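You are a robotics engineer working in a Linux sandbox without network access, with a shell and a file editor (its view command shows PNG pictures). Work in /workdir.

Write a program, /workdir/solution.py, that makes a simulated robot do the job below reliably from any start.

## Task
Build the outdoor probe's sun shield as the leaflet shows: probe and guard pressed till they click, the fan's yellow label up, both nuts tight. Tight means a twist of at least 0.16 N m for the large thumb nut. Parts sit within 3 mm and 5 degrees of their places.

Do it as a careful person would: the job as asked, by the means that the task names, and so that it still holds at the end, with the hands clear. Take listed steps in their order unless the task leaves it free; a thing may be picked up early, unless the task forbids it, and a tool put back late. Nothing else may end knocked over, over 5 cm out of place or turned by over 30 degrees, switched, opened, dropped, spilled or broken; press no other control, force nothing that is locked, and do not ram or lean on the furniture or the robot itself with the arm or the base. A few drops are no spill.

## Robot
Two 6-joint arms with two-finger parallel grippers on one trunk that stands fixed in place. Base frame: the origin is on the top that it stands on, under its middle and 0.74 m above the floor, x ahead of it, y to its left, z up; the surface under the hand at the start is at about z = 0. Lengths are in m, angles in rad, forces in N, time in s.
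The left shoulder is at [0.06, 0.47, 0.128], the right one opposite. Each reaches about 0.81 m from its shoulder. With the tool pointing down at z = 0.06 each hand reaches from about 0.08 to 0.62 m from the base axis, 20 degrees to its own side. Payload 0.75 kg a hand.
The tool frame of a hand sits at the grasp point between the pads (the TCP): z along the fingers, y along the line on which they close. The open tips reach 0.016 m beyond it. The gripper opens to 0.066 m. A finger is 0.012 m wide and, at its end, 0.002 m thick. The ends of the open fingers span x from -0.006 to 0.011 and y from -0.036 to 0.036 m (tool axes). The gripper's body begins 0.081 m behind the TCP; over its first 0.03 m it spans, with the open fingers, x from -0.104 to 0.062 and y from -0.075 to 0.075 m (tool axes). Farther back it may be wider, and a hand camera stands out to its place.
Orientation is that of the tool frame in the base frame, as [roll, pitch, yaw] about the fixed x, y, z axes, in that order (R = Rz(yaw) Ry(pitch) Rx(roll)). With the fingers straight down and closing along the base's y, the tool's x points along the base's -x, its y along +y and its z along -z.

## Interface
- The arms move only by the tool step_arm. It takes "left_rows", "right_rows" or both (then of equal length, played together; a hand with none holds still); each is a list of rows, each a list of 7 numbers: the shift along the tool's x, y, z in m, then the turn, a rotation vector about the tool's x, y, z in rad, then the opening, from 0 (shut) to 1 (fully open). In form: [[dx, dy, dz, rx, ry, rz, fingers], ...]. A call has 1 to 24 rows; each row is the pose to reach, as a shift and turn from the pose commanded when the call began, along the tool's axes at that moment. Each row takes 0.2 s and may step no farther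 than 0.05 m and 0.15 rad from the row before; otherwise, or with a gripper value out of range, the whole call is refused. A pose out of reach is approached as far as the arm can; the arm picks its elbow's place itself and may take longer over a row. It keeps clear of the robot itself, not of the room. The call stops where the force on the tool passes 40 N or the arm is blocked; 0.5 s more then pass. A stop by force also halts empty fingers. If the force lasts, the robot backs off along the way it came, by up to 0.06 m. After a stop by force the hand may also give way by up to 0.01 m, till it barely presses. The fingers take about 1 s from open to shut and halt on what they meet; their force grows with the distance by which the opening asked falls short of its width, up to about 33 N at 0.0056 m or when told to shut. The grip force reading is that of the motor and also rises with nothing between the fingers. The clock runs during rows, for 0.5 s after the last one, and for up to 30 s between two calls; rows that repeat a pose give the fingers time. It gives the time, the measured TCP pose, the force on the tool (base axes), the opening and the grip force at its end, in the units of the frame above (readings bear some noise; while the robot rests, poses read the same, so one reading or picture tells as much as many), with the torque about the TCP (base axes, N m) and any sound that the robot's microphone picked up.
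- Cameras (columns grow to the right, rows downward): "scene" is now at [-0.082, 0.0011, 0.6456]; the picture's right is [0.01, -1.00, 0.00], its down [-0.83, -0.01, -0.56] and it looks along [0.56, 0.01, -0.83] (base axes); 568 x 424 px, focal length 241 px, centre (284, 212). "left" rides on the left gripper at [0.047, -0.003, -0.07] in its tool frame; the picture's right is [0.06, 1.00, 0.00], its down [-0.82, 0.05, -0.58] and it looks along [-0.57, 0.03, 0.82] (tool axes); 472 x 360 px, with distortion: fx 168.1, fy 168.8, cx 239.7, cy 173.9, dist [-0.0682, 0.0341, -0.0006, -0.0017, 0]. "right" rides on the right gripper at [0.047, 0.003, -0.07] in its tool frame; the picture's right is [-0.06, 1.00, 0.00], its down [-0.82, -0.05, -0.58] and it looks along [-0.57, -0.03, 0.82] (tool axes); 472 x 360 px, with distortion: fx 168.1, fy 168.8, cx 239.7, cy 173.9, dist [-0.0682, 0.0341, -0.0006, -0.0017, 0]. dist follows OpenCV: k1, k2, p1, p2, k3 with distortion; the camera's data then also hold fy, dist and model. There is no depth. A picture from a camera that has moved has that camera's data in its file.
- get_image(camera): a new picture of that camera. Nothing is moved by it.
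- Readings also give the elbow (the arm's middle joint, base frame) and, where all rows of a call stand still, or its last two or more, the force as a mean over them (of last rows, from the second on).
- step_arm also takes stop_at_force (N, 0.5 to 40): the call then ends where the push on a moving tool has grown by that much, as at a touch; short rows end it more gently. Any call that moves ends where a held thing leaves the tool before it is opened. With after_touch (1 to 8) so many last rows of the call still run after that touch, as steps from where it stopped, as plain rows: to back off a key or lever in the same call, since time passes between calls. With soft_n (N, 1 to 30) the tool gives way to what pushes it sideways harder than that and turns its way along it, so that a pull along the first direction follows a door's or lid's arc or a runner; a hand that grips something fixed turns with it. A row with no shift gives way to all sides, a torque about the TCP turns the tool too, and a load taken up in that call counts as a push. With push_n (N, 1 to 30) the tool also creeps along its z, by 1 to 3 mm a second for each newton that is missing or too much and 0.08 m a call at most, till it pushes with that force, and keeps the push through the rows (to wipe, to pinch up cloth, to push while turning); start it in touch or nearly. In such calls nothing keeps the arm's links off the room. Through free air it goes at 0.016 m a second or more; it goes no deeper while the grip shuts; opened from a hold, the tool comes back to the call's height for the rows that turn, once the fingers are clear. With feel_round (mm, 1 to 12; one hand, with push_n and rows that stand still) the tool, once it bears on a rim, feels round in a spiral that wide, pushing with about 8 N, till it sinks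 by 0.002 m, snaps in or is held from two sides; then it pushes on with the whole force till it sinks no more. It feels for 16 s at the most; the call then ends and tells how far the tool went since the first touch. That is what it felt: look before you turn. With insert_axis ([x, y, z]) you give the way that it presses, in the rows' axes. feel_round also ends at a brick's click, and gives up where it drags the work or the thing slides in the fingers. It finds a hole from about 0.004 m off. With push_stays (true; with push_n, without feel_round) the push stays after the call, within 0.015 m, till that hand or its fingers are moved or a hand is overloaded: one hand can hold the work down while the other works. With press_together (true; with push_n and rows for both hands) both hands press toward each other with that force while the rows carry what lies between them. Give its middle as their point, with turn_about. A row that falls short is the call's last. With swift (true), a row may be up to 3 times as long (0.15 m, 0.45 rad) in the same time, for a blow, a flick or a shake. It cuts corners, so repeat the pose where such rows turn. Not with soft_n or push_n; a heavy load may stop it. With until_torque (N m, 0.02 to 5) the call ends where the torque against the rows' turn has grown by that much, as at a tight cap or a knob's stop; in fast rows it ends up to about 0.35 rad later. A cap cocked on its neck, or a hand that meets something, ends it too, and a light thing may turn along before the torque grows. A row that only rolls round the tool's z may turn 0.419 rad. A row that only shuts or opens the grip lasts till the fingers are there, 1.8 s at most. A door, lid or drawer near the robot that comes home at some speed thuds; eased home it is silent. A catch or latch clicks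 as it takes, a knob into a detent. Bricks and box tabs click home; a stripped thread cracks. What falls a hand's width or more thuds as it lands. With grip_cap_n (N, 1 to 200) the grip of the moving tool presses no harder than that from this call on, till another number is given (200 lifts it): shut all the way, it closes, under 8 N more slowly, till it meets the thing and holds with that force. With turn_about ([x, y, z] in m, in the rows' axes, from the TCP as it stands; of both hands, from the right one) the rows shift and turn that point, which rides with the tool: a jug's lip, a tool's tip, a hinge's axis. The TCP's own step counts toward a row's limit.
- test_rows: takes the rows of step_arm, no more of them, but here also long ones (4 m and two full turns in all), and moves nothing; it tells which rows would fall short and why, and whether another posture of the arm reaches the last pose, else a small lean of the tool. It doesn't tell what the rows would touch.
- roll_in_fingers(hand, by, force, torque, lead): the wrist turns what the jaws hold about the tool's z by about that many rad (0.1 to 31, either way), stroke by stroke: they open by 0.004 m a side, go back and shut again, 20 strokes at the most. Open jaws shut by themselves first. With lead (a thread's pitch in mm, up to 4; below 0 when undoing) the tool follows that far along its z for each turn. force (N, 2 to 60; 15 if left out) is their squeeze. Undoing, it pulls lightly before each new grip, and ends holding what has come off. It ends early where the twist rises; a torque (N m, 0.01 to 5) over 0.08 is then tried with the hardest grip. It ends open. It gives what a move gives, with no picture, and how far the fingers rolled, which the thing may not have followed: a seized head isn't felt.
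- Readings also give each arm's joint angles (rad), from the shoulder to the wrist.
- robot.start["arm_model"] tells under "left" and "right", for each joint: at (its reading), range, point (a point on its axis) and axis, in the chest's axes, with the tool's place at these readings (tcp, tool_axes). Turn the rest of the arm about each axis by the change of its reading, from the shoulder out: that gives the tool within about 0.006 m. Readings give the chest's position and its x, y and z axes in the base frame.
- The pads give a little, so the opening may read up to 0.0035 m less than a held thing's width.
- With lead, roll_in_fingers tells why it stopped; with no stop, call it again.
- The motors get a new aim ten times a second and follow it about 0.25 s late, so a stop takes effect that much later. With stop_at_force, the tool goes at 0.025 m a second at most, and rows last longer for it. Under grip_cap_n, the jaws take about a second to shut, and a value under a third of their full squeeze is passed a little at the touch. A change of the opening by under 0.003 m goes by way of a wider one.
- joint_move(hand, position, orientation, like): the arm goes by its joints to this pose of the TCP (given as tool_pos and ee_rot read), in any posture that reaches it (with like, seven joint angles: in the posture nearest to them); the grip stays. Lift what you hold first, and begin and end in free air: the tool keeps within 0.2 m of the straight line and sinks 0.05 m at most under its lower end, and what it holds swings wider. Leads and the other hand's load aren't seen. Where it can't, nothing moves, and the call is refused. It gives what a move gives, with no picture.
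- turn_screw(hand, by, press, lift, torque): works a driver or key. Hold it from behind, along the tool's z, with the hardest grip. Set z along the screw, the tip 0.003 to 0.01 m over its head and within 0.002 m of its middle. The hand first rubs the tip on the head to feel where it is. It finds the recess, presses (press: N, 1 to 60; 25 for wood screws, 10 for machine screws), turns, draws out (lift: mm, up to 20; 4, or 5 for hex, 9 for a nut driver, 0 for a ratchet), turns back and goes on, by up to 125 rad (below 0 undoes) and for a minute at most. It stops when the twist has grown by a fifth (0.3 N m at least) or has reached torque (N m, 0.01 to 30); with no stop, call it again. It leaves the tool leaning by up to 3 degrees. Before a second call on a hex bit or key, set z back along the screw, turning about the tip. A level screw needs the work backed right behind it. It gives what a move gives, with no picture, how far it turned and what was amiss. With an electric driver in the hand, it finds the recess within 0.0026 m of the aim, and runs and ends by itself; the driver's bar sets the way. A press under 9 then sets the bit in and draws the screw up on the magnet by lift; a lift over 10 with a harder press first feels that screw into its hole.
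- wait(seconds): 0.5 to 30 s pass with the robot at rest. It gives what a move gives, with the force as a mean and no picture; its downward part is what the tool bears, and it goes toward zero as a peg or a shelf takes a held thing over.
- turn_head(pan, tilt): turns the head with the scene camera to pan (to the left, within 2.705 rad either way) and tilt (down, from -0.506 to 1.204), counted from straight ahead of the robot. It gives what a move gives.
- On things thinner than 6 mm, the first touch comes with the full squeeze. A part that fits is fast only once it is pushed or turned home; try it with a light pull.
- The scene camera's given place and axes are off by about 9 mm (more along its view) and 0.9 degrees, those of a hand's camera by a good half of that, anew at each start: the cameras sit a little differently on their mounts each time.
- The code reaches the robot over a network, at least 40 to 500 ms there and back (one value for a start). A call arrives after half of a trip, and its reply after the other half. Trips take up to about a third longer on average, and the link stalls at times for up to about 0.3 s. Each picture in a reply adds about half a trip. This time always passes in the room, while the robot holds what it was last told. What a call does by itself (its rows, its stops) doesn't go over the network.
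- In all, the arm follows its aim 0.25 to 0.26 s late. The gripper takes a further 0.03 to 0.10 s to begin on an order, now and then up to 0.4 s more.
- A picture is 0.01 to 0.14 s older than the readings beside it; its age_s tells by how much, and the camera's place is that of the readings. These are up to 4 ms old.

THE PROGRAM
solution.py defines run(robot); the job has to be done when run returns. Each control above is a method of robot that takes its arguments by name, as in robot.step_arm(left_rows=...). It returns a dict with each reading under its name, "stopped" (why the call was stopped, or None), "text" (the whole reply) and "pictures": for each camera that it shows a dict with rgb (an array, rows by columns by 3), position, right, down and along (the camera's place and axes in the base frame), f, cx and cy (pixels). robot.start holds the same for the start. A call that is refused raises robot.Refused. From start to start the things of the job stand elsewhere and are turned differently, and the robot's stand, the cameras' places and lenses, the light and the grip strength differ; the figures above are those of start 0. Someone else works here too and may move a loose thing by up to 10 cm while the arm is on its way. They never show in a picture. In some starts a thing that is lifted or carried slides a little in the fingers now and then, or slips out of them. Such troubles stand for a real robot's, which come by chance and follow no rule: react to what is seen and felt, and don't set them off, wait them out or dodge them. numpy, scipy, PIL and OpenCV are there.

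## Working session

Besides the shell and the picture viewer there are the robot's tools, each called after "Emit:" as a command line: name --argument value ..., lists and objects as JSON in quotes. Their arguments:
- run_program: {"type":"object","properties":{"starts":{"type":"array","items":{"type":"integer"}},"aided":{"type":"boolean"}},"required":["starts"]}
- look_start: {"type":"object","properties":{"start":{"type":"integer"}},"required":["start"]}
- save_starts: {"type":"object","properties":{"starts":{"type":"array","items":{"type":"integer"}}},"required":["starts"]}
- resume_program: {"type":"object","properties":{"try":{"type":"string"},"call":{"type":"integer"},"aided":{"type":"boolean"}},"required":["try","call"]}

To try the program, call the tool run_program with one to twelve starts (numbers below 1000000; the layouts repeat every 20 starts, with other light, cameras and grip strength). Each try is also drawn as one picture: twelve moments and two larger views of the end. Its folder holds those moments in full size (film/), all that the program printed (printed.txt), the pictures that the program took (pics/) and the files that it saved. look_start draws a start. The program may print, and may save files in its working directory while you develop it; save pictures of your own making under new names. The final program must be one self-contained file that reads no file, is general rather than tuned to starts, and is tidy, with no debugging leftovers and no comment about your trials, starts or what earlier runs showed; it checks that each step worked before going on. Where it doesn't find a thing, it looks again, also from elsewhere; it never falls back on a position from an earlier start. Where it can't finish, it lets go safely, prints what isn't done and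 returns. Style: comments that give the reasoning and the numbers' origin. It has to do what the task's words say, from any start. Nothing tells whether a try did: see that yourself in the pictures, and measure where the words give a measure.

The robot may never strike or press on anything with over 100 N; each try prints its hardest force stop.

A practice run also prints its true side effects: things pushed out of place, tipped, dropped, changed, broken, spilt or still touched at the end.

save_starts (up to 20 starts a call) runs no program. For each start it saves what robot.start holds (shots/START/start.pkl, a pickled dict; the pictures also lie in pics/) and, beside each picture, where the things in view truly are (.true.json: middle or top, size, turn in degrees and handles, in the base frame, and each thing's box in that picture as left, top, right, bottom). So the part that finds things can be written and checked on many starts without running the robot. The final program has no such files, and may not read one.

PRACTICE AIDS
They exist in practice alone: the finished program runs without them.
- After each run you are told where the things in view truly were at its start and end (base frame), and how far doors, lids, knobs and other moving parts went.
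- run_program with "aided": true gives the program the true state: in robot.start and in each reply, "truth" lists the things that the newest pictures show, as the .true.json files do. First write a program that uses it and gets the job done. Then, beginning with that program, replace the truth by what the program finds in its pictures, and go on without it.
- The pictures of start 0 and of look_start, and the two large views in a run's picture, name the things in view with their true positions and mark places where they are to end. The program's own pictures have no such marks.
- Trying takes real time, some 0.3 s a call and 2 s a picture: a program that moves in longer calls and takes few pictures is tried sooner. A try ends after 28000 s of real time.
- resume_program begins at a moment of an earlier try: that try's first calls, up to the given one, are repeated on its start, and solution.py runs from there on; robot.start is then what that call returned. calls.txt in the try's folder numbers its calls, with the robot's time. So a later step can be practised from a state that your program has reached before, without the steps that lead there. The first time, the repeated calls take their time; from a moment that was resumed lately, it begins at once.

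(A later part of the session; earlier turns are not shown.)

```bash
cd /workdir && cat src/20_vision.py && cat dev/rec.py dev/lg.py dev/x_data.py dev/cal3.py
```

```text
# ----------------------------------------------------------------------------
# Pictures, and fitting outlines to their edges
# ----------------------------------------------------------------------------

class Unknown:
    """A few numbers to be fitted, with what is expected of them beforehand."""

    def __init__(self, spread, mean=None):
        self.spread = np.array(spread, float)
        self.mean = np.zeros(len(self.spread)) if mean is None else np.array(mean, float)
        self.value = self.mean.copy()


class Body:
    """A pose to be fitted: a guess, a shift along the parent's axes and a turn in place."""

    def __init__(self, guess, spread):
        self.guess, self.change = guess, Unknown(spread)

    @property
    def pose(self):
        change = self.change.value
        return pose(self.guess[:3, 3] + change[:3], rot_exp(change[3:]) @ self.guess[:3, :3])


class View:
    """One picture with its lens; `place` gives its camera's pose from the `unknowns`."""

    def __init__(self, picture, place, unknowns):
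        self.rgb = np.asarray(picture["rgb"], np.float32)
        self.focal = np.array([picture["f"], picture.get("fy", picture["f"])])
        # The given centre counts from the picture's corner, indices from a pixel's middle.
        self.centre = np.array([picture["cx"], picture["cy"]]) - 0.5
        self.distortion = np.array(picture.get("dist", np.zeros(5)), float)
        self.place, self.unknowns = place, unknowns
        self.hidden = np.zeros(self.rgb.shape[:2], bool)

    def pixels(self, seen):
        """Pixels of points given in the camera's axes."""
        flat = seen[..., :2] / np.maximum(seen[..., 2:], 2 * MM)
        x, y = np.clip(flat[..., 0], -4, 4), np.clip(flat[..., 1], -4, 4)
        k1, k2, p1, p2 = self.distortion[:4]
        r2 = x * x + y * y
        gain = 1 + k1 * r2 + k2 * r2 * r2
        bent = np.stack([x * gain + 2 * p1 * x * y + p2 * (r2 + 2 * x * x),
                         y * gain + p1 * (r2 + 2 * y * y) + 2 * p2 * x * y], -1)
        return bent * self.focal + self.centre

    def project(self, points):
        return self.pixels(apply(inverse(self.place()), points))

    def on_level(self, pixels, height):
        """Where the rays through these pixels meet a level plane."""
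        lens = np.array([[self.focal[0], 0, self.centre[0]], [0, self.focal[1], self.centre[1]], [0, 0, 1]])
        flat = cv2.undistortPoints(np.array(pixels, float).reshape(-1, 1, 2), lens, self.distortion)[:, 0]
        camera = self.place()
        rays = np.c_[flat, np.ones(len(flat))] @ camera[:3, :3].T
        return camera[:3, 3] + rays * (height - camera[2, 3]) / np.minimum(rays[:, 2:], -0.01)

    def shows(self, pixels, border=3):
        rows, columns = self.hidden.shape
        u, v = np.round(pixels[..., 0]), np.round(pixels[..., 1])
        inside = (u >= border) & (u < columns - border) & (v >= border) & (v < rows - border)
        return inside & ~self.hidden[np.clip(v, 0, rows - 1).astype(int), np.clip(u, 0, columns - 1).astype(int)]


def sample(image, pixels):
    """The image's values between its pixels."""
    at = [pixels[..., 1], pixels[..., 0]]
    if image.ndim == 2:
        return ndimage.map_coordinates(image, at, order=1, mode="nearest")
    return np.stack([sample(image[..., k], pixels) for k in range(image.shape[2])], -1)


# How an edge changes from outside to inside, as weights on red, green and blue. White stands
# out from both wood and green board in blue; bare metal mirrors the room, so any change counts.
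LIGHTER = (0.0, 0.35, 0.65)
DARKER = (-0.45, -0.45, -0.1)
LESS_BLUE = (0.0, 0.0, -1.0)
ANY = (0.0, 0.0, 0.0)


def outline(points, along, outward, contrast):
    """Edge points as rows: place, direction of the edge, outward direction, contrast."""
    return np.hstack([np.broadcast_to(np.asarray(part, float), np.shape(points))
                      for part in (points, along, outward, contrast)])


def circle(radius, height, count, contrast, centre=(0.0, 0.0)):
    angles = (np.arange(count) + 0.5) * 2 * np.pi / count
    outward = np.stack([np.cos(angles), np.sin(angles), 0 * angles], 1)
    return outline(outward * radius + (*centre, height), np.cross(UP, outward), outward, contrast)


def segment(start, end, outward, count, contrast):
    start, end = np.array(start, float), np.array(end, float)
    share = (np.arange(count)[:, None] + 0.5) / count
    return outline(start + (end - start) * share, unit(end - start), outward, contrast)


def facing(edges, eye, rise=0.0):
    """How squarely the wall at each edge point faces the eye; `rise` tips the wall upward."""
    normal = edges[:, 6:9] * np.cos(rise) + UP * np.sin(rise)
    return (unit(eye - edges[:, :3]) * normal).sum(1)


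def flanks(radius, bottom, top, eye, count, contrast, centre=(0.0, 0.0)):
    """The two straight sides of an upright cylinder as seen from the eye."""
    toward = eye[:2] - centre
    half = np.arccos(min(1.0, radius / (length(toward) + 1e-9)))
    sides = []
    for angle in np.arctan2(toward[1], toward[0]) + np.array([half, -half]):
        outward = np.array([np.cos(angle), np.sin(angle), 0])
        foot = outward * radius + (*centre, 0)
        sides.append(segment(foot + UP * bottom, foot + UP * top, outward, count, contrast))
    return np.vstack(sides)[:2 * count if half > 0.7 else 0]


def clear_of(edges, eye, radius, bottom, top, centre=(0.0, 0.0)):
    """The edge points that an upright cylinder does not hide from the eye."""
    start, ray = edges[:, :3], eye - edges[:, :3]
    climb = np.where(abs(ray[:, 2]) < 1e-9, 1e-9, ray[:, 2])
    ends = np.sort(np.clip(np.stack([bottom - start[:, 2], top - start[:, 2]]) / climb, 0, 1), 0)
    offset = start[:, :2] - centre
    nearest = np.clip(-(offset * ray[:, :2]).sum(1) / ((ray[:, :2] ** 2).sum(1) + 1e-12), *ends)
    return edges[(ends[1] <= ends[0]) | (length(offset + ray[:, :2] * nearest[:, None]) > radius)]


def edge_pixels(view, relative, edges):
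    """Pixels and outward normals of edge points on a thing at `relative` to the camera."""
    def at(points):
        return view.pixels(apply(relative, points))
    pixels = at(edges[:, :3])
    along = unit(at(edges[:, :3] + 1e-4 * edges[:, 3:6]) - pixels)
    normals = np.stack([along[:, 1], -along[:, 0]], 1)
    side = ((at(edges[:, :3] + 1e-4 * edges[:, 6:9]) - pixels) * normals).sum(1)
    return pixels, normals * np.where(side < 0, -1, 1)[:, None]


def contrast_of(change, weights):
    """How strongly a change of colour from outside to inside is the expected one."""
    return np.where(weights.any(-1), (change * weights).sum(-1), length(change) / np.sqrt(3))


class Sighting:
    """An outline in one view. `relative` gives the thing's pose in the camera's axes."""

    FAINTEST = 4.0  # grey levels per pixel: about twice what the grain alone gives

    def __init__(self, view, shape, relative, unknowns, masked=True):
        self.view, self.shape, self.relative, self.unknowns = view, shape, relative, unknowns
        self.masked = masked
        self.expected = 0
        self.points = self.found = self.normals = self.weights = None

    def match(self, reach):
        """Look for the picture's edge within `reach` pixels of each point of the outline."""
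        relative = self.relative()
        edges = self.shape(inverse(relative)[:3, 3])
        edges = edges[apply(relative, edges[:, :3])[:, 2] > 0.02]
        pixels, normals = edge_pixels(self.view, relative, edges)
        if self.masked:
            shown = self.view.shows(pixels)
        else:
            shown = np.all((pixels > 3) & (pixels < np.array(self.view.hidden.shape[::-1]) - 4), 1)
        edges, pixels, normals = edges[shown], pixels[shown], normals[shown]
        steps = np.arange(-reach - 2.5, reach + 2.51, 0.5)
        profile = sample(self.view.rgb, pixels[:, None] + normals[:, None] * steps[:, None])
        slope = contrast_of(-2 * np.gradient(profile, axis=1), edges[:, None, 9:])
        best = np.argmax(slope * np.exp(-0.5 * (steps / reach) ** 2) * (abs(steps) <= reach), 1)
        offset, peak = steps[best], slope[np.arange(len(best)), best]
        for _ in range(4):  # the edge lies at the centre of weight of the slope round its peak
            mass = np.maximum(slope - 0.3 * peak[:, None], 0) * np.clip(2.2 - abs(steps - offset[:, None]), 0, 1)
            offset = (mass * steps).sum(1) / (mass.sum(1) + 1e-9)
        good = peak > self.FAINTEST
        self.expected = len(edges)
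        self.points, self.normals = edges[good, :3], normals[good]
        self.found = (pixels + normals * offset[:, None])[good]
        self.weights = np.minimum(peak[good] / (4 * self.FAINTEST), 1)

    def misfit(self, nudge=0.0):
        seen = apply(self.relative(), self.points) + nudge
        return ((self.view.pixels(seen) - self.found) * self.normals).sum(1)

    def agreeing(self, within=0.8):
        """How many points of the outline lie on an edge of the picture."""
        return int((abs(self.misfit()) < within).sum())

    def slopes(self, unknown):
        """How the misfit changes with each number of an unknown, in units of its spread."""
        relative, misfit = self.relative(), self.misfit()
        by_place = np.stack([self.misfit(1e-5 * axis) - misfit for axis in np.eye(3)], 1) / 1e-5
        columns = []
        for k, spread in enumerate(unknown.spread):
            unknown.value[k] += 0.01 * spread
            columns.append((apply(self.relative() - relative, self.points) * by_place).sum(1) / 0.01)
            unknown.value[k] -= 0.01 * spread
        return np.stack(columns, 1)


def sight(view, shape, body):
    """A sighting of a thing that stands in the room."""
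    return Sighting(view, shape, lambda: inverse(view.place()) @ body.pose, view.unknowns + [body.change])


def fit(sightings, unknowns, reaches=(3, 2, 1.5, 1.5)):
    """Move the unknowns till the outlines lie on the edges; gives the share that then do."""
    ends = np.cumsum([0] + [len(u.spread) for u in unknowns])
    slots = {u: np.arange(a, b) for u, a, b in zip(unknowns, ends, ends[1:])}
    for reach in reaches:
        blocks = []
        for sighting in sightings:
            sighting.match(reach)
            free = [u for u in sighting.unknowns if u in slots]
            if free and len(sighting.points):
                blocks.append((np.concatenate([slots[u] for u in free]), sighting.misfit(), sighting.weights,
                               np.hstack([sighting.slopes(u) for u in free])))
        surprise = np.concatenate([(u.value - u.mean) / u.spread for u in unknowns])
        step = np.zeros(ends[-1])
        for tolerance in (reach / 2, reach / 3, reach / 5):  # reweighted, so stray edges drop out
            normal, pull = np.eye(ends[-1]), surprise.copy()
            for slot, misfit, weights, slopes in blocks:
                # Neighbouring points err together, so each is trusted to half a pixel only.
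                trust = weights / 0.5**2 / (1 + ((misfit + slopes @ step[slot]) / tolerance) ** 2)
                normal[np.ix_(slot, slot)] += slopes.T @ (slopes * trust[:, None])
                pull[slot] += slopes.T @ (trust * misfit)
            step = -np.linalg.solve(normal, pull)
        for u in unknowns:
            u.value += step[slots[u]] * u.spread
    return sum(s.agreeing() for s in sightings) / max(1, sum(s.expected for s in sightings))


def edge_score(view, relative, edges, shifts, gap=1.2, masked=True):
    """For each shift of a thing (camera's axes): how much of its outline shows as an edge, 0 to 1."""
    pixels, normals = edge_pixels(view, relative, edges)
    pixels = view.pixels(apply(relative, edges[:, :3]) + shifts[:, None])
    along = np.stack([-normals[:, 1], normals[:, 0]], 1)
    across = contrast_of(sample(view.rgb, pixels - gap * normals) - sample(view.rgb, pixels + gap * normals),
                         edges[:, 9:])
    # An edge that merely crosses the outline changes along it too, and is discounted by that.
    astray = length(sample(view.rgb, pixels - gap * along) - sample(view.rgb, pixels + gap * along)) / np.sqrt(3)
    shown = view.shows(pixels) if masked else np.ones(pixels.shape[:2], bool)
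    score = np.maximum(across - astray, 0) / (abs(across) + 12)
    return (score * shown).sum(1) / np.maximum(shown.sum(1), 0.5 * len(edges) + 1)


def grid(*axes):
    """All combinations of the given values, as rows."""
    return np.stack(np.meshgrid(*axes, indexing="ij"), -1).reshape(-1, len(axes)).astype(float)


def span(half, step):
    count = int(round(half / step))
    return np.arange(-count, count + 1) * step


# ---- development recorder ----
import pickle as _pk, time as _tm, traceback as _tb
np.set_printoptions(precision=4, suppress=True, linewidth=200)
class _Rec:
    def __init__(s, robot):
        s._r = robot; s.start = robot.start; s.Refused = robot.Refused; s.n = 0; s.truth = robot.start.get('truth')
        s._f = open('log.pkl', 'wb'); s._put('start', {}, robot.start)
    def _put(s, name, kw, o):
        o = dict(o); o['pictures'] = {k: {**v, 'rgb': cv2.imencode('.png', v['rgb'])[1]} for k, v in o.get('pictures', {}).items()}
        _pk.dump((name, kw, o), s._f); s._f.flush()
    def note(s, tag, **kw): _pk.dump(('note', dict(kw, tag=tag), {}), s._f); s._f.flush()
    def __getattr__(s, name):
        f = getattr(s._r, name)
        def call(**kw):
            o = f(**kw); s.n += 1; s._put(name, kw, o); s.truth = o.get('truth', s.truth); return o
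        return call
_run = run
def run(robot):
    global REC
    REC = _Rec(robot); t = _tm.time()
    try: _run(REC)
    finally: print('real %.0f s cpu %.0f s' % (_tm.time() - t, _tm.process_time()))
import pickle,cv2,glob
def load(run,decode=True):
    if not run.startswith(('/','.')): run=glob.glob('/workdir/runs/'+run)[0]
    f=open(run+'/log.pkl','rb'); out=[]
    while True:
        try: n,kw,o=pickle.load(f)
        except Exception: break
        if decode:
            for p in o.get('pictures',{}).values(): p['rgb']=cv2.imdecode(p['rgb'],1)
        out.append((n,kw,o))
    return out

def rp(o,s): return pose(np.array(o[s+'_tool_pos'])-SHOULDER[s],Rotation.from_euler('xyz',o[s+'_ee_rot']).as_matrix())
class A:
    def __init__(s,r,side): s.r=r;s.side=side;s.cmd=rp(r.start,side);s.g=1.0
    def go(s,T=None,g=None,hold=2):
        if g is not None: s.g=g
        T=s.cmd if T is None else T
        assert length(wrist_of(T))<0.6,wrist_of(T)
        q0,q1=backward(s.cmd),backward(T); assert np.all(q1>JOINT_MIN) and np.all(q1<JOINT_MAX),q1
        n=1
        while True:
            P=[forward(q0+(q1-q0)*k/n) for k in range(n+1)]
            D=[inverse(a)@b for a,b in zip(P,P[1:])]
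            if all(length(d[:3,3])<.045 and length(rot_log(d[:3,:3]))<.145 for d in D): break
            n+=1
        P=P[1:]+P[-1:]*hold
        while P:
            c,P=P[:24],P[24:]
            rows=[[float(x) for x in (*d[:3,3],*rot_log(d[:3,:3]),s.g)] for d in (inverse(s.cmd)@p for p in c)]
            o=s.r.step_arm(**{s.side+'_rows':rows}); s.cmd=c[-1]
            if o['stopped'] or 'reach' in o['text']: print(o['text'][-300:]); s.cmd=rp(o,s.side)
    def polar(s,az,r,z,yaw=0,lean=0):
        az*=DEG; s.go(pose((r*np.cos(az),r*np.sin(az),z-.1278),hand_rotation(az+yaw*DEG,lean*DEG)))
    def pic(s,tag): s.r.note(tag); s.r.get_image(camera=s.side)
def run(robot):
    L,R=A(robot,'left'),A(robot,'right')
    L.polar(0,.26,.24); R.polar(0,.26,.24)
    robot.turn_head(pan=0.0,tilt=1.2); robot.note('scene'); robot.get_image(camera='scene')
    for a in [(-15,.3,.2,0,0),(-15,.3,.13,90,0),(-20,.36,.14,150,-15),(-20,.3,.14,-90,20),(-40,.3,.2,-150,0),(-65,.3,.2,0,0),(-68,.46,.2,0,0),(-48,.46,.2,0,0),(-32,.48,.2,0,0)]:
        L.polar(*a); L.pic('survey')
    L.polar(-70,.3,.2,0,-20)
    for g in (1,.6,.3,0.1): L.go(g=g,hold=5); L.pic('finger')
    L.g=1; L.polar(0,.26,.24)
    for a in [(40,.24,.17,0,0),(75,.22,.17,0,0),(72,.38,.2,0,0),(48,.38,.2,0,0),(25,.38,.17,0,0),(25,.56,.17,0,10),(42,.5,.2,70,0),(55,.48,.2,-80,0)]:
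        R.polar(*a); R.pic('survey')
    R.polar(70,.3,.2,0,-20)
    for g in (1,.6,.3,0.1): R.go(g=g,hold=5); R.pic('finger')
    R.g=1; R.polar(0,.26,.24)
    if abs(robot.start['head pan, tilt'][0]-0.014)<1e-3:
        robot.turn_head(pan=0.5,tilt=0.8); c=robot.get_image(camera='scene')['pictures']['scene']
        C=np.stack([c['right'],c['down'],c['along']],1); mid=c['position']+C[:,2]*0.3-SHOULDER['left']
        for z,x in ((C[:,0],C[:,1]),(C[:,0],-C[:,2]),(C[:,0],C[:,2]),(-C[:,2],C[:,1])):
            u,_,v=np.linalg.svd(np.stack([x,np.cross(z,x),z],1)); T=pose(mid+z*0.06,u@v)
            try: L.go(T,g=0.2)
            except AssertionError as e: print(e); continue
            robot.note('grip'); robot.get_image(camera='scene')
import sys,pickle; import lg
exec(open('../src/10_geometry.py').read()); exec(open('../src/20_vision.py').read())
np.set_printoptions(precision=1,suppress=True,linewidth=220,formatter={'float':lambda x:'%5.1f'%x})
def campose(p):
    u,_,v=np.linalg.svd(np.stack([p['right'],p['down'],p['along']],1)); return pose(p['position'],u@v)
def rp(o,s): return pose(o[s+'_tool_pos'],Rotation.from_euler('xyz',o[s+'_ee_rot']).as_matrix())
M={}
for s in ('left','right'):
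    ms=[inverse(rp(d,s))@campose(d['pictures'][s]) for d in (pickle.load(open(f'../shots/{k}/start.pkl','rb')) for k in range(20))]
    M[s]=pose(np.mean([m[:3,3] for m in ms],0),Rotation.from_matrix([m[:3,:3] for m in ms]).mean().as_matrix())
    if __name__=='__main__' and '0' in sys.argv: print(s,np.round(M[s][:3,3],5).tolist(),np.round(rot_log(M[s][:3,:3]),4).tolist(),np.std([m[:3,3] for m in ms],0)*1e3,np.std([rot_log(m[:3,:3]) for m in ms],0)*1e3)
def plate(kind):
    def shape(eye):
        rim=circle(.06,.0064,60,LIGHTER); e=[rim[facing(rim,eye,55*DEG)>0.08]]
        if kind=='louvre ring': e.append(circle(.025,.014,30,-np.array(LIGHTER)))
        if length(eye)**2/max(eye[2],1e-3)<.3: e+=[circle(.0037,.014,8,-np.array(LIGHTER),(x,0)) for x in (-.038,.038)]
        e=np.vstack(e)
        if kind=='fan deck': e=clear_of(e,eye,.028,.014,.024)
        return e
    return shape
MEAN={'left':[4.5,-2.5,3,-17.3,35,55],'right':[0]*6}
def setup(st):
    L=lg.load(f'007_start{st}'); views=[]; cal={s:Unknown([.03]*6+[.006]*3+[.006]*3+[.006]*3+[.01]*3,np.r_[MEAN[s],np.zeros(12)]*1e-3) for s in M}
    for i,(n,kw,o) in enumerate(L):
        if n=='note' and kw['tag'] in('survey','finger'):
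            (s,p),=L[i+1][2]['pictures'].items(); q=backward(shifted(campose(p)@inverse(M[s]),-SHOULDER[s])); j=Unknown([.0004]*3+[.0015]*3)
            def place(s=s,q=q,j=j):
                c=cal[s].value; return shifted(twist(c[6:12]),SHOULDER[s])@forward(q+c[:6])@twist(j.value)@M[s]@twist(c[12:])
            v=View(p,place,[cal[s],j]); v.side=s; v.tag=kw['tag']; v.open=L[i-1][2][s+'_opening']; v.j=j; v.q=q; views.append(v)
    for s in M:
        m=cv2.dilate((np.percentile([v.rgb.max(2) for v in views if v.side==s and v.tag=='survey'],75,axis=0)<95).astype(np.uint8),np.ones((9,9)))>0
        for v in views:
            if v.side==s: v.hidden=m
    return L,views,cal
if __name__=='__main__':
  for st in sys.argv[1:]:
    L,views,cal=setup(st); sv=[v for v in views if v.tag=='survey']
    B=[(t['name'],Body(upright(*t['centre'][:2],t['foot_top_z'][0],t['yaw']*DEG),[.0004,.0004,.0002,1e-4,1e-4,.01])) for t in L[0][2]['truth'] if t['name'] in('louvre ring','fan deck','shield roof')]
    for s in M:
        S=[sight(v,plate(k),b) for v in sv if v.side==s for k,b in B if length(v.place()[:3,3]-b.pose[:3,3])<.75]
        sh=fit(S,[cal[s]],(14,12,10,8,6,4,3)); sh=fit(S,[cal[s]]+[v.j for v in sv if v.side==s]+([b.change for k,b in B] if s=='left' else []),(3,2,1.5))
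        print(st,s[0],'%.2f'%sh,cal[s].value*1e3,np.std([v.j.value for v in sv if v.side==s],0)*1e3)
    pickle.dump(({s:cal[s].value for s in M},[v.j.value for v in views]),open(f'/tmp/cal{st}.pkl','wb'))
```

View /workdir/start0/pics/000_scene.png

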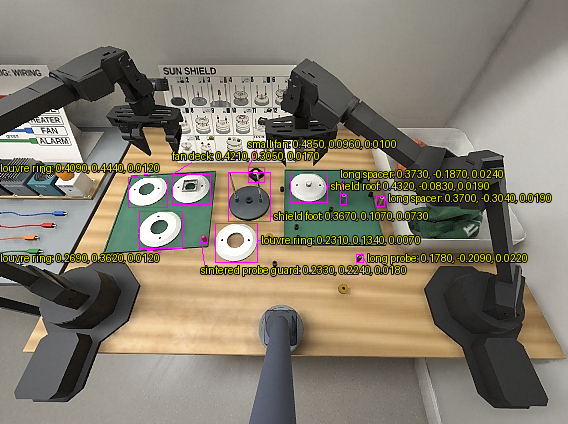

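```bash
cd /workdir && ls v runs runs/004_start0 runs/004_start0/pics | head -120; cat tools/mont.py tools/up.py tools/tab.py; python tools/tab.py | head -60
```

```text
runs:
002_start1
003_start0
004_start0
005_start0
005_start20
006_start1
007_start0
007_start1
007_start2
007_start3
007_start4
007_start5
007_start6
007_start7
007_start8
007_start9

runs/004_start0:
calls.txt
film
film.png
log.pkl
pics
printed.txt
solution.py

runs/004_start0/pics:
000_left.json
000_left.png
000_right.json
000_right.png
000_scene.json
000_scene.png
003_right.json
003_right.png
006_right.json
006_right.png
008_right.json
008_right.png
012_right.json
012_right.png
014_right.json
014_right.png
016_right.json
016_right.png
020_right.json
020_right.png
022_right.json
022_right.png
025_right.json
025_right.png
028_right.json
028_right.png
031_right.json
031_right.png
033_right.json
033_right.png
037_right.json
037_right.png
039_right.json
039_right.png
041_right.json
041_right.png
046_right.json
046_right.png
048_right.json
048_right.png
051_right.json
051_right.png
054_right.json
054_right.png
057_right.json
057_right.png
059_right.json
059_right.png
061_right.json
061_right.png
064_right.json
064_right.png
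066_right.json
066_right.png
068_right.json
068_right.png
073_left.json
073_left.png
075_left.json
075_left.png
078_left.json
078_left.png
081_left.json
081_left.png
084_left.json
084_left.png
086_left.json
086_left.png
090_left.json
090_left.png
092_left.json
092_left.png
094_left.json
094_left.png
099_left.json
099_left.png
102_left.json
102_left.png
104_left.json
104_left.png
106_left.json
106_left.png
109_left.json
109_left.png
110_right.json
110_right.png
113_left.json
113_left.png

v:
a.png
b.png
import sys,cv2,numpy as np,os
# mont.py out cols scale rot files...
out,cols,s,rot=sys.argv[1],int(sys.argv[2]),float(sys.argv[3]),int(sys.argv[4])
ims=[]
crop=os.environ.get('CROP')
for f in sys.argv[5:]:
    im=cv2.imread(f)
    if crop:
        x0,y0,x1,y1=map(int,crop.split(',')); im=im[y0:y1,x0:x1]
    if os.environ.get('GAMMA'): im=(255*(im/255.)**float(os.environ['GAMMA'])).astype(np.uint8)
    if rot: im=cv2.rotate(im,cv2.ROTATE_180)
    im=cv2.resize(im,None,fx=s,fy=s,interpolation=cv2.INTER_CUBIC)
    cv2.putText(im,'/'.join([f.split('/')[-3][:12] if f.count('/')>1 else '',os.path.basename(f)[:-4]]),(3,12),0,0.42,(0,0,255),1)
    ims.append(im)
h=max(i.shape[0] for i in ims); w=max(i.shape[1] for i in ims)
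rows=(len(ims)+cols-1)//cols
M=np.zeros((rows*h,cols*w,3),np.uint8)
for k,i in enumerate(ims): M[k//cols*h:k//cols*h+i.shape[0],k%cols*w:k%cols*w+i.shape[1]]=i
cv2.imwrite(out,M)
import sys,cv2
# up.py in out scale [x0 y0 x1 y1]
a=sys.argv
im=cv2.imread(a[1]); s=float(a[3])
if len(a)>4:
    x0,y0,x1,y1=map(int,a[4:8]); im=im[y0:y1,x0:x1]
if len(a)>8: im=cv2.rotate(im,cv2.ROTATE_180)
cv2.imwrite(a[2],cv2.resize(im,None,fx=s,fy=s,interpolation=cv2.INTER_CUBIC))
import json,glob
for s in range(20):
    seen={}
    for c in ('scene','left','right'):
        for t in json.load(open(f'shots/{s}/pics/000_{c}.true.json'))['things']:
            seen[(t['name'],tuple(t['centre']))]=t
    print('---',s,len(seen))
    by={}
    for (n,c),t in seen.items(): by.setdefault(n,[]).append(t)
    for n in sorted(by):
        print('  ',n,by[n][0]['size'] if s<1 or n not in ('shield foot','louvre ring','short spacer','fan deck','small fan','shield roof','long spacer') else '',' '.join(f"({t['centre'][0]:.3f},{t['centre'][1]:.3f},{t['foot_top_z'][0]*1000:.0f};{t['yaw']:.0f}{'' if t['tilt']==0 else ' T%d'%t['tilt']})" for t in by[n]))
--- 0 16
   fan deck [0.12, 0.117, 0.024] (0.421,0.305,5;-85)
   long probe [0.012, 0.012, 0.043] (0.178,-0.209,0;-161)
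   long spacer [0.013, 0.013, 0.038] (0.370,-0.304,0;140) (0.373,-0.187,5;149)
   louvre ring [0.12, 0.117, 0.014] (0.269,0.362,5;20) (0.231,0.134,0;90) (0.409,0.444,5;-85)
   shield foot [0.13, 0.13, 0.146] (0.367,0.107,0;-90)
   shield roof [0.12, 0.117, 0.028] (0.432,-0.083,5;-90)
   short spacer [0.013, 0.013, 0.016] (0.400,-0.283,5;159) (0.276,-0.041,5;-76) (0.340,-0.149,5;-76) (0.422,0.004,0;-77) (0.458,-0.261,5;-53)
   sintered probe guard [0.013, 0.013, 0.025] (0.233,0.224,5;169)
   small fan [0.04, 0.04, 0.02] (0.485,0.096,0;47)
--- 1 16
   fan deck  (0.422,0.313,5;-79)
   long probe [0.012, 0.012, 0.043] (0.340,-0.012,5;118)
   long spacer  (0.100,-0.199,0;-34) (0.563,-0.188,0;-119)
   louvre ring  (0.259,0.424,5;-79) (0.285,0.286,5;-79) (0.396,0.450,5;-79)
   shield foot  (0.395,0.092,0;-86)
   shield roof  (0.423,-0.098,5;-176)
   short spacer  (0.215,0.129,0;70) (0.246,0.050,0;151) (0.415,-0.193,5;-56) (0.519,-0.231,0;-14) (0.299,-0.266,5;-88) (0.190,0.093,0;36)
   small fan  (0.114,-0.119,0;-65)
--- 2 16
   fan deck  (0.413,0.270,5;-95)
   long probe [0.012, 0.012, 0.043] (0.498,0.134,0;146)
   long spacer  (0.326,-0.078,5;-10) (0.293,-0.169,5;-150)
   louvre ring  (0.287,0.422,5;-95) (0.261,0.274,5;-172) (0.426,0.410,5;-95)
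   shield foot  (0.369,0.101,0;-90)
   shield roof  (0.432,-0.083,5;-90)
   short spacer  (0.652,-0.189,0;-149) (0.219,0.131,0;-138) (0.134,-0.235,0;150) (0.436,-0.245,5;24) (0.197,0.027,0;-54) (0.252,0.068,0;150)
   small fan  (0.108,-0.167,0;88)
--- 3 16
   fan deck  (0.419,0.247,5;-92)
   long probe [0.012, 0.012, 0.043] (0.129,0.096,0;-37)
   long spacer  (0.616,-0.315,0;-77) (0.215,-0.336,0;-78)
   louvre ring  (0.284,0.391,5;-92) (0.280,0.251,5;-92) (0.423,0.387,5;-92)
   shield foot  (0.393,0.071,0;172)
   shield roof  (0.432,-0.133,5;-90)
   short spacer  (0.156,0.033,0;-50) (0.232,-0.032,0;-51) (0.316,-0.353,0;-110) (0.437,-0.244,5;164) (0.193,-0.140,0;-7) (0.256,0.080,0;-111)
   small fan  (0.296,-0.277,5;121)
--- 4 16
   fan deck  (0.415,0.320,5;-85)
   long probe [0.012, 0.012, 0.043] (0.521,-0.148,0;-22)
   long spacer  (0.272,-0.028,5;29) (0.269,-0.259,5;134)
   louvre ring  (0.263,0.447,5;-85) (0.275,0.307,5;-85) (0.402,0.459,5;-85)
   shield foot  (0.362,0.098,0;101)
   shield roof  (0.432,-0.083,5;-90)
   short spacer  (0.233,-0.282,5;61) (0.582,-0.188,0;164) (0.266,-0.073,5;139) (0.155,-0.189,0;-24) (0.329,-0.272,5;-159) (0.663,-0.206,0;135)
   small fan  (0.219,0.122,0;40)
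--- 5 16
   fan deck  (0.419,0.322,5;-83)
   long probe [0.012, 0.012, 0.043] (0.500,0.072,0;-5)
   long spacer  (0.470,0.107,0;129) (0.281,-0.111,5;34)
   louvre ring  (0.262,0.444,5;-83) (0.280,0.305,5;-83) (0.401,0.461,5;-83)
   shield foot  (0.378,0.105,0;-89)
   shield roof  (0.432,-0.083,5;-90)
   short spacer  (0.134,-0.089,0;27) (0.335,-0.021,5;175) (0.152,-0.195,0;-132) (0.196,-0.053,0;26) (0.269,0.193,0;-50) (0.500,0.026,0;2)
   small fan  (0.420,-0.218,5;-94)
--- 6 16
   fan deck  (0.442,0.291,5;-90)
   long probe [0.012, 0.012, 0.043] (0.233,-0.146,5;-96)
   long spacer  (0.450,0.045,0;-3) (0.385,-0.279,5;-93)
   louvre ring  (0.302,0.432,5;-90) (0.302,0.292,5;-90) (0.442,0.431,5;-90)Exception ignored on flushing sys.stdout:
BrokenPipeError: [Errno 32] Broken pipe
```

```bash
cd /workdir && python tools/mont.py v/a.png 4 1.0 1 runs/004_start0/pics/{073,075,078,081,084,086,090,092,094,099,102,104,106,109,113}_left.png && python tools/mont.py v/b.png 4 1.0 1 runs/004_start0/pics/{006,008,012,014,016,020,022,025,028,031,033,037,039,041,046,048}_right.png
```

```text
(no output)
```

View /workdir/v/a.png

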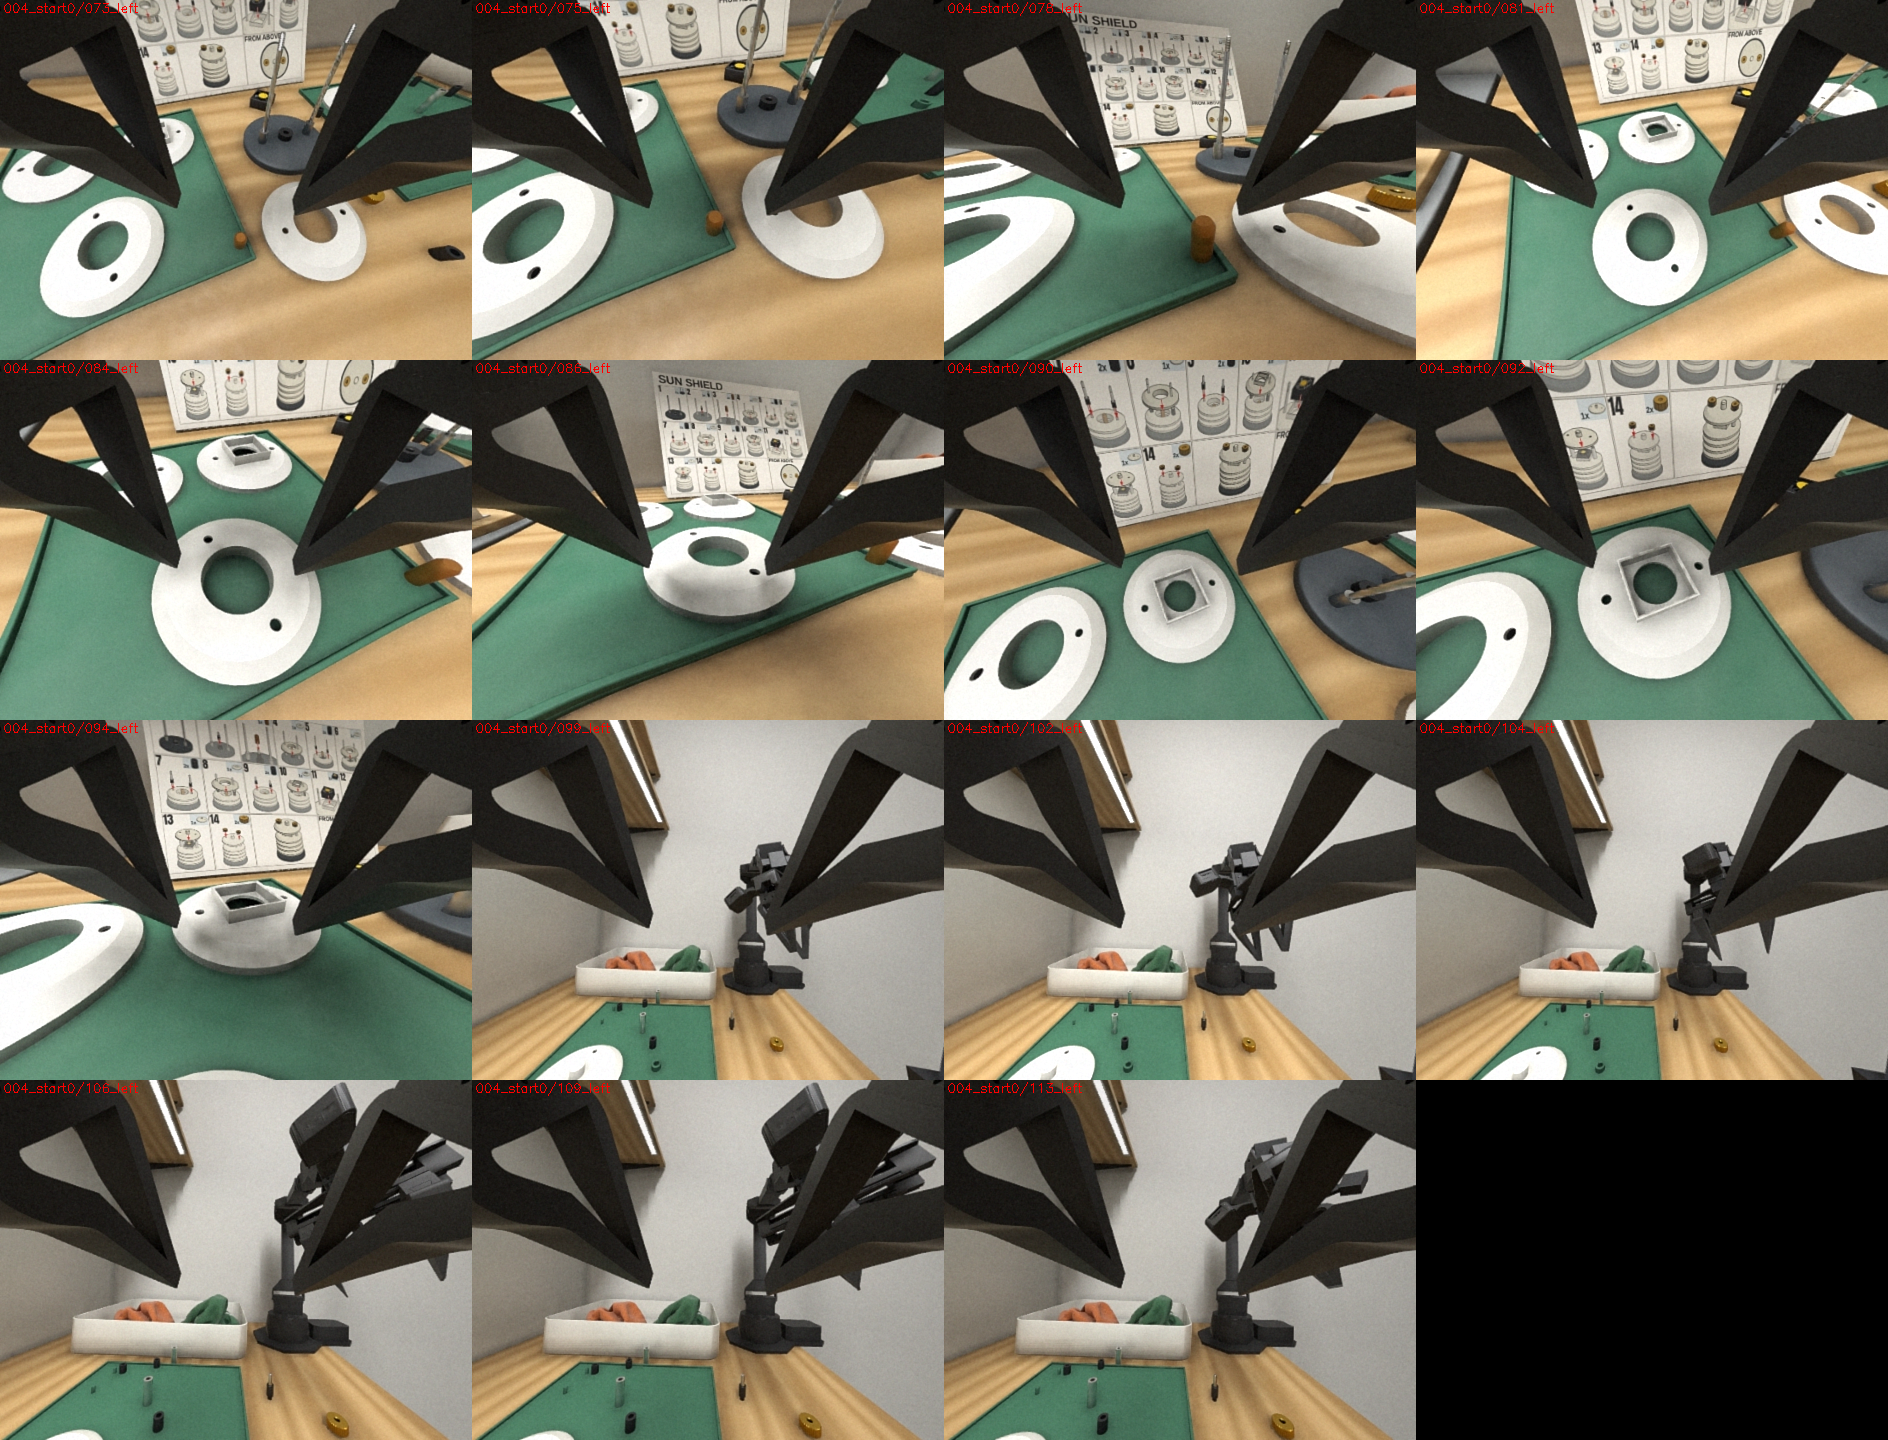

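View /workdir/v/b.png

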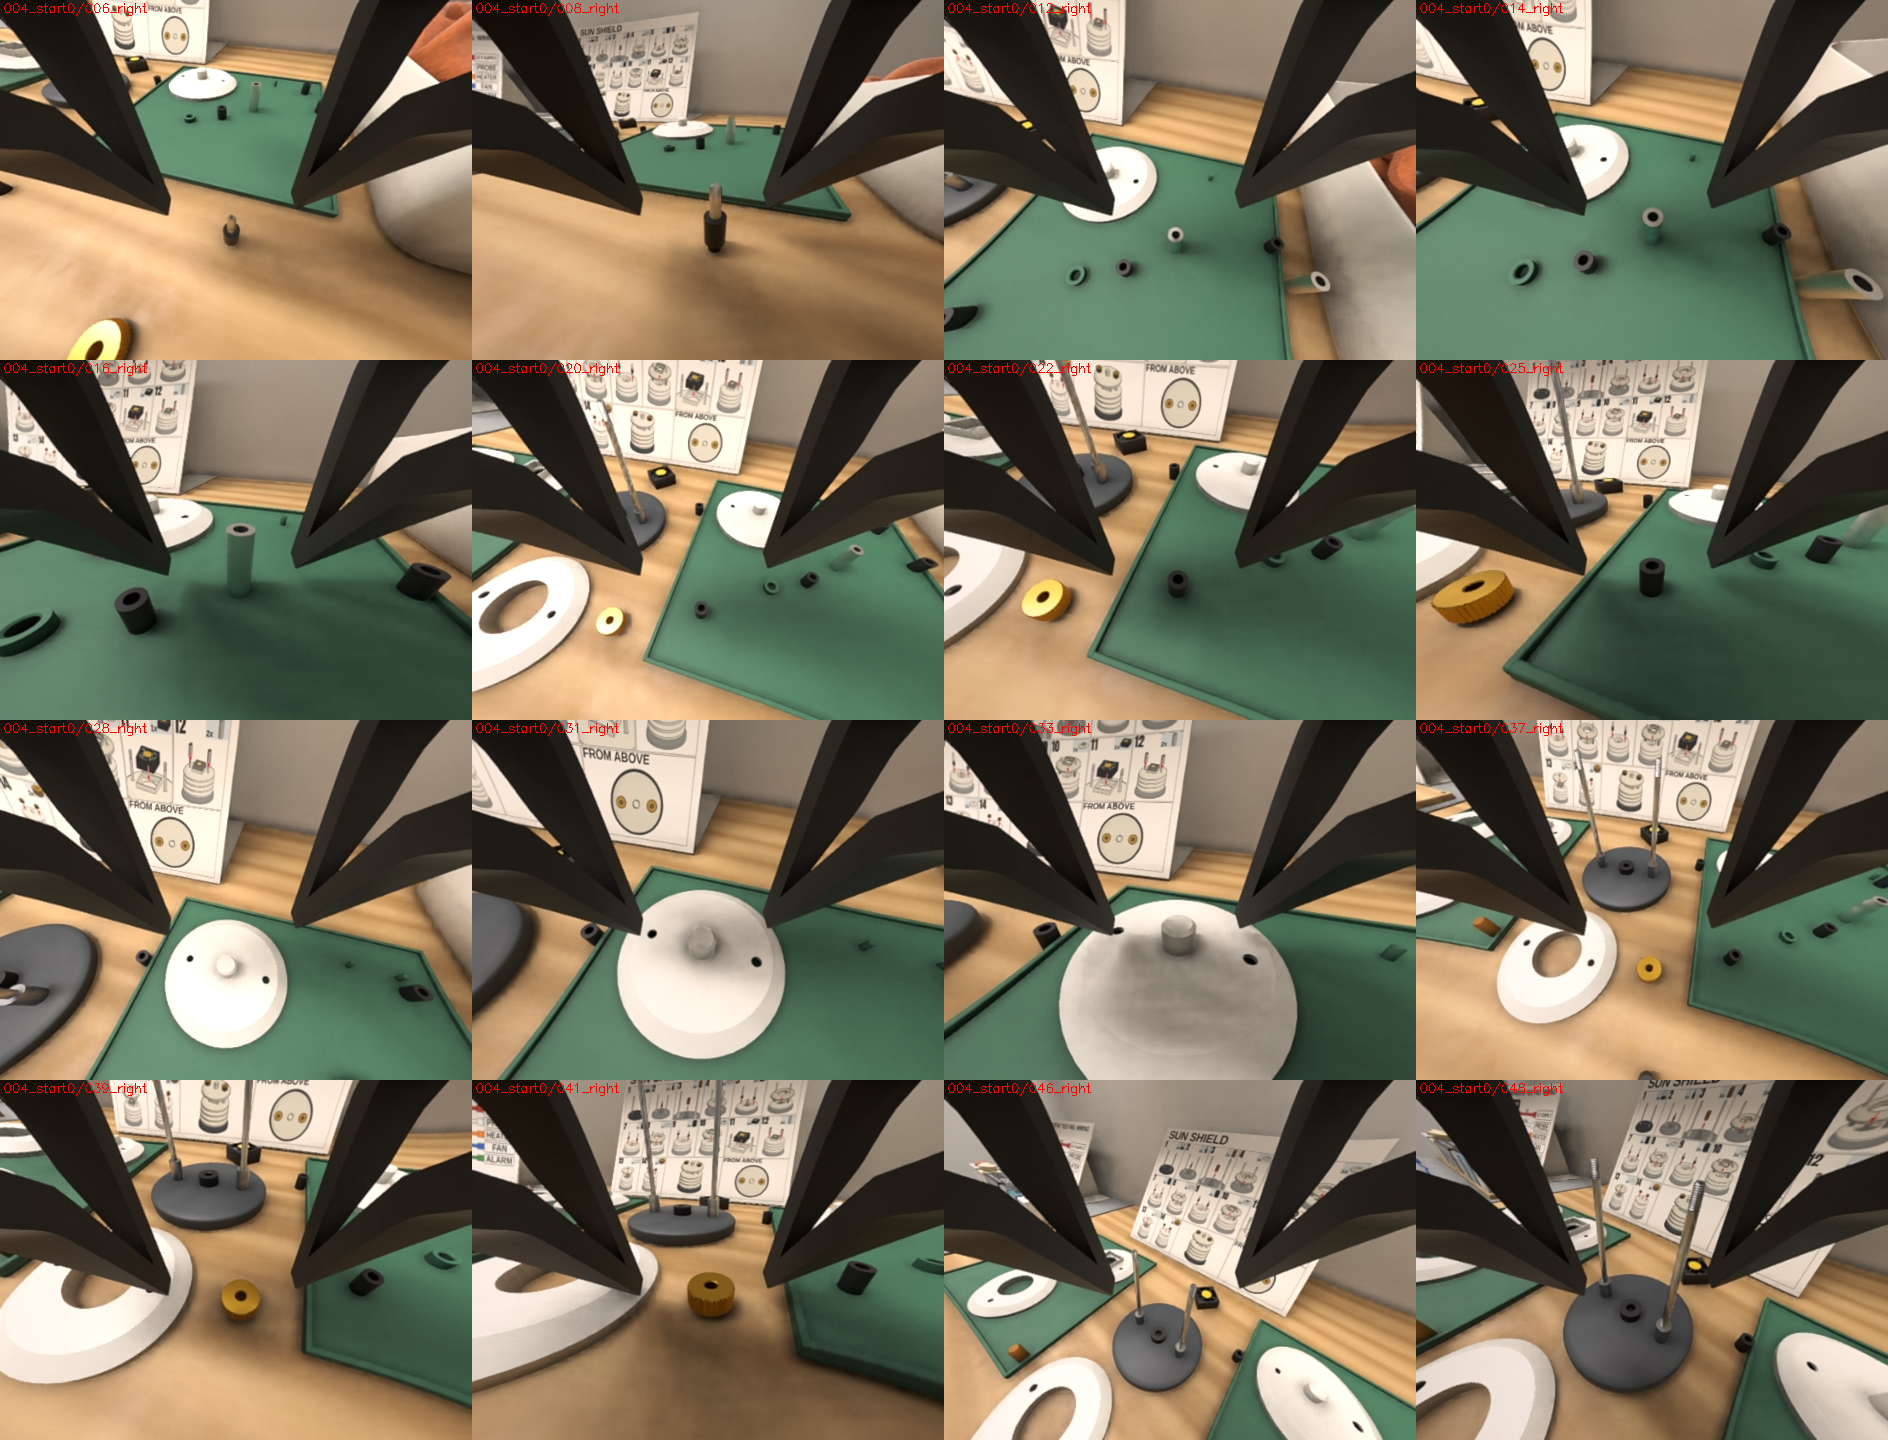

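```bash
cd /workdir && ls /tmp/cal*.pkl; ls dev; ls runs/007_start0/pics | grep png | tr '\n' ' '; f=$(ls runs/007_start0/pics/*_left.png | tail -4); GAMMA=0.5 python tools/mont.py v/a.png 2 2 1 $f
```

```text
/tmp/cal0.pkl
/tmp/cal1.pkl
/tmp/cal2.pkl
/tmp/cal3.pkl
/tmp/cal4.pkl
/tmp/cal5.pkl
/tmp/cal6.pkl
/tmp/cal7.pkl
/tmp/cal8.pkl
/tmp/cal9.pkl
base0.py
cal1.py
cal2.py
cal3.py
kin.py
lg.py
rec.py
t1.py
t2.py
t3.py
t4.py
t5.py
vis.py
x_data.py
000_left.png 000_right.png 000_scene.png 005_scene.png 007_left.png 010_left.png 012_left.png 016_left.png 019_left.png 021_left.png 024_left.png 026_left.png 029_left.png 033_left.png 035_left.png 038_left.png 040_left.png 044_right.png 046_right.png 049_right.png 051_right.png 053_right.png 056_right.png 058_right.png 061_right.png 065_right.png 067_right.png 070_right.png 072_right.png 076_scene.png 079_scene.png 083_scene.png 085_scene.png 089_scene.png 
```

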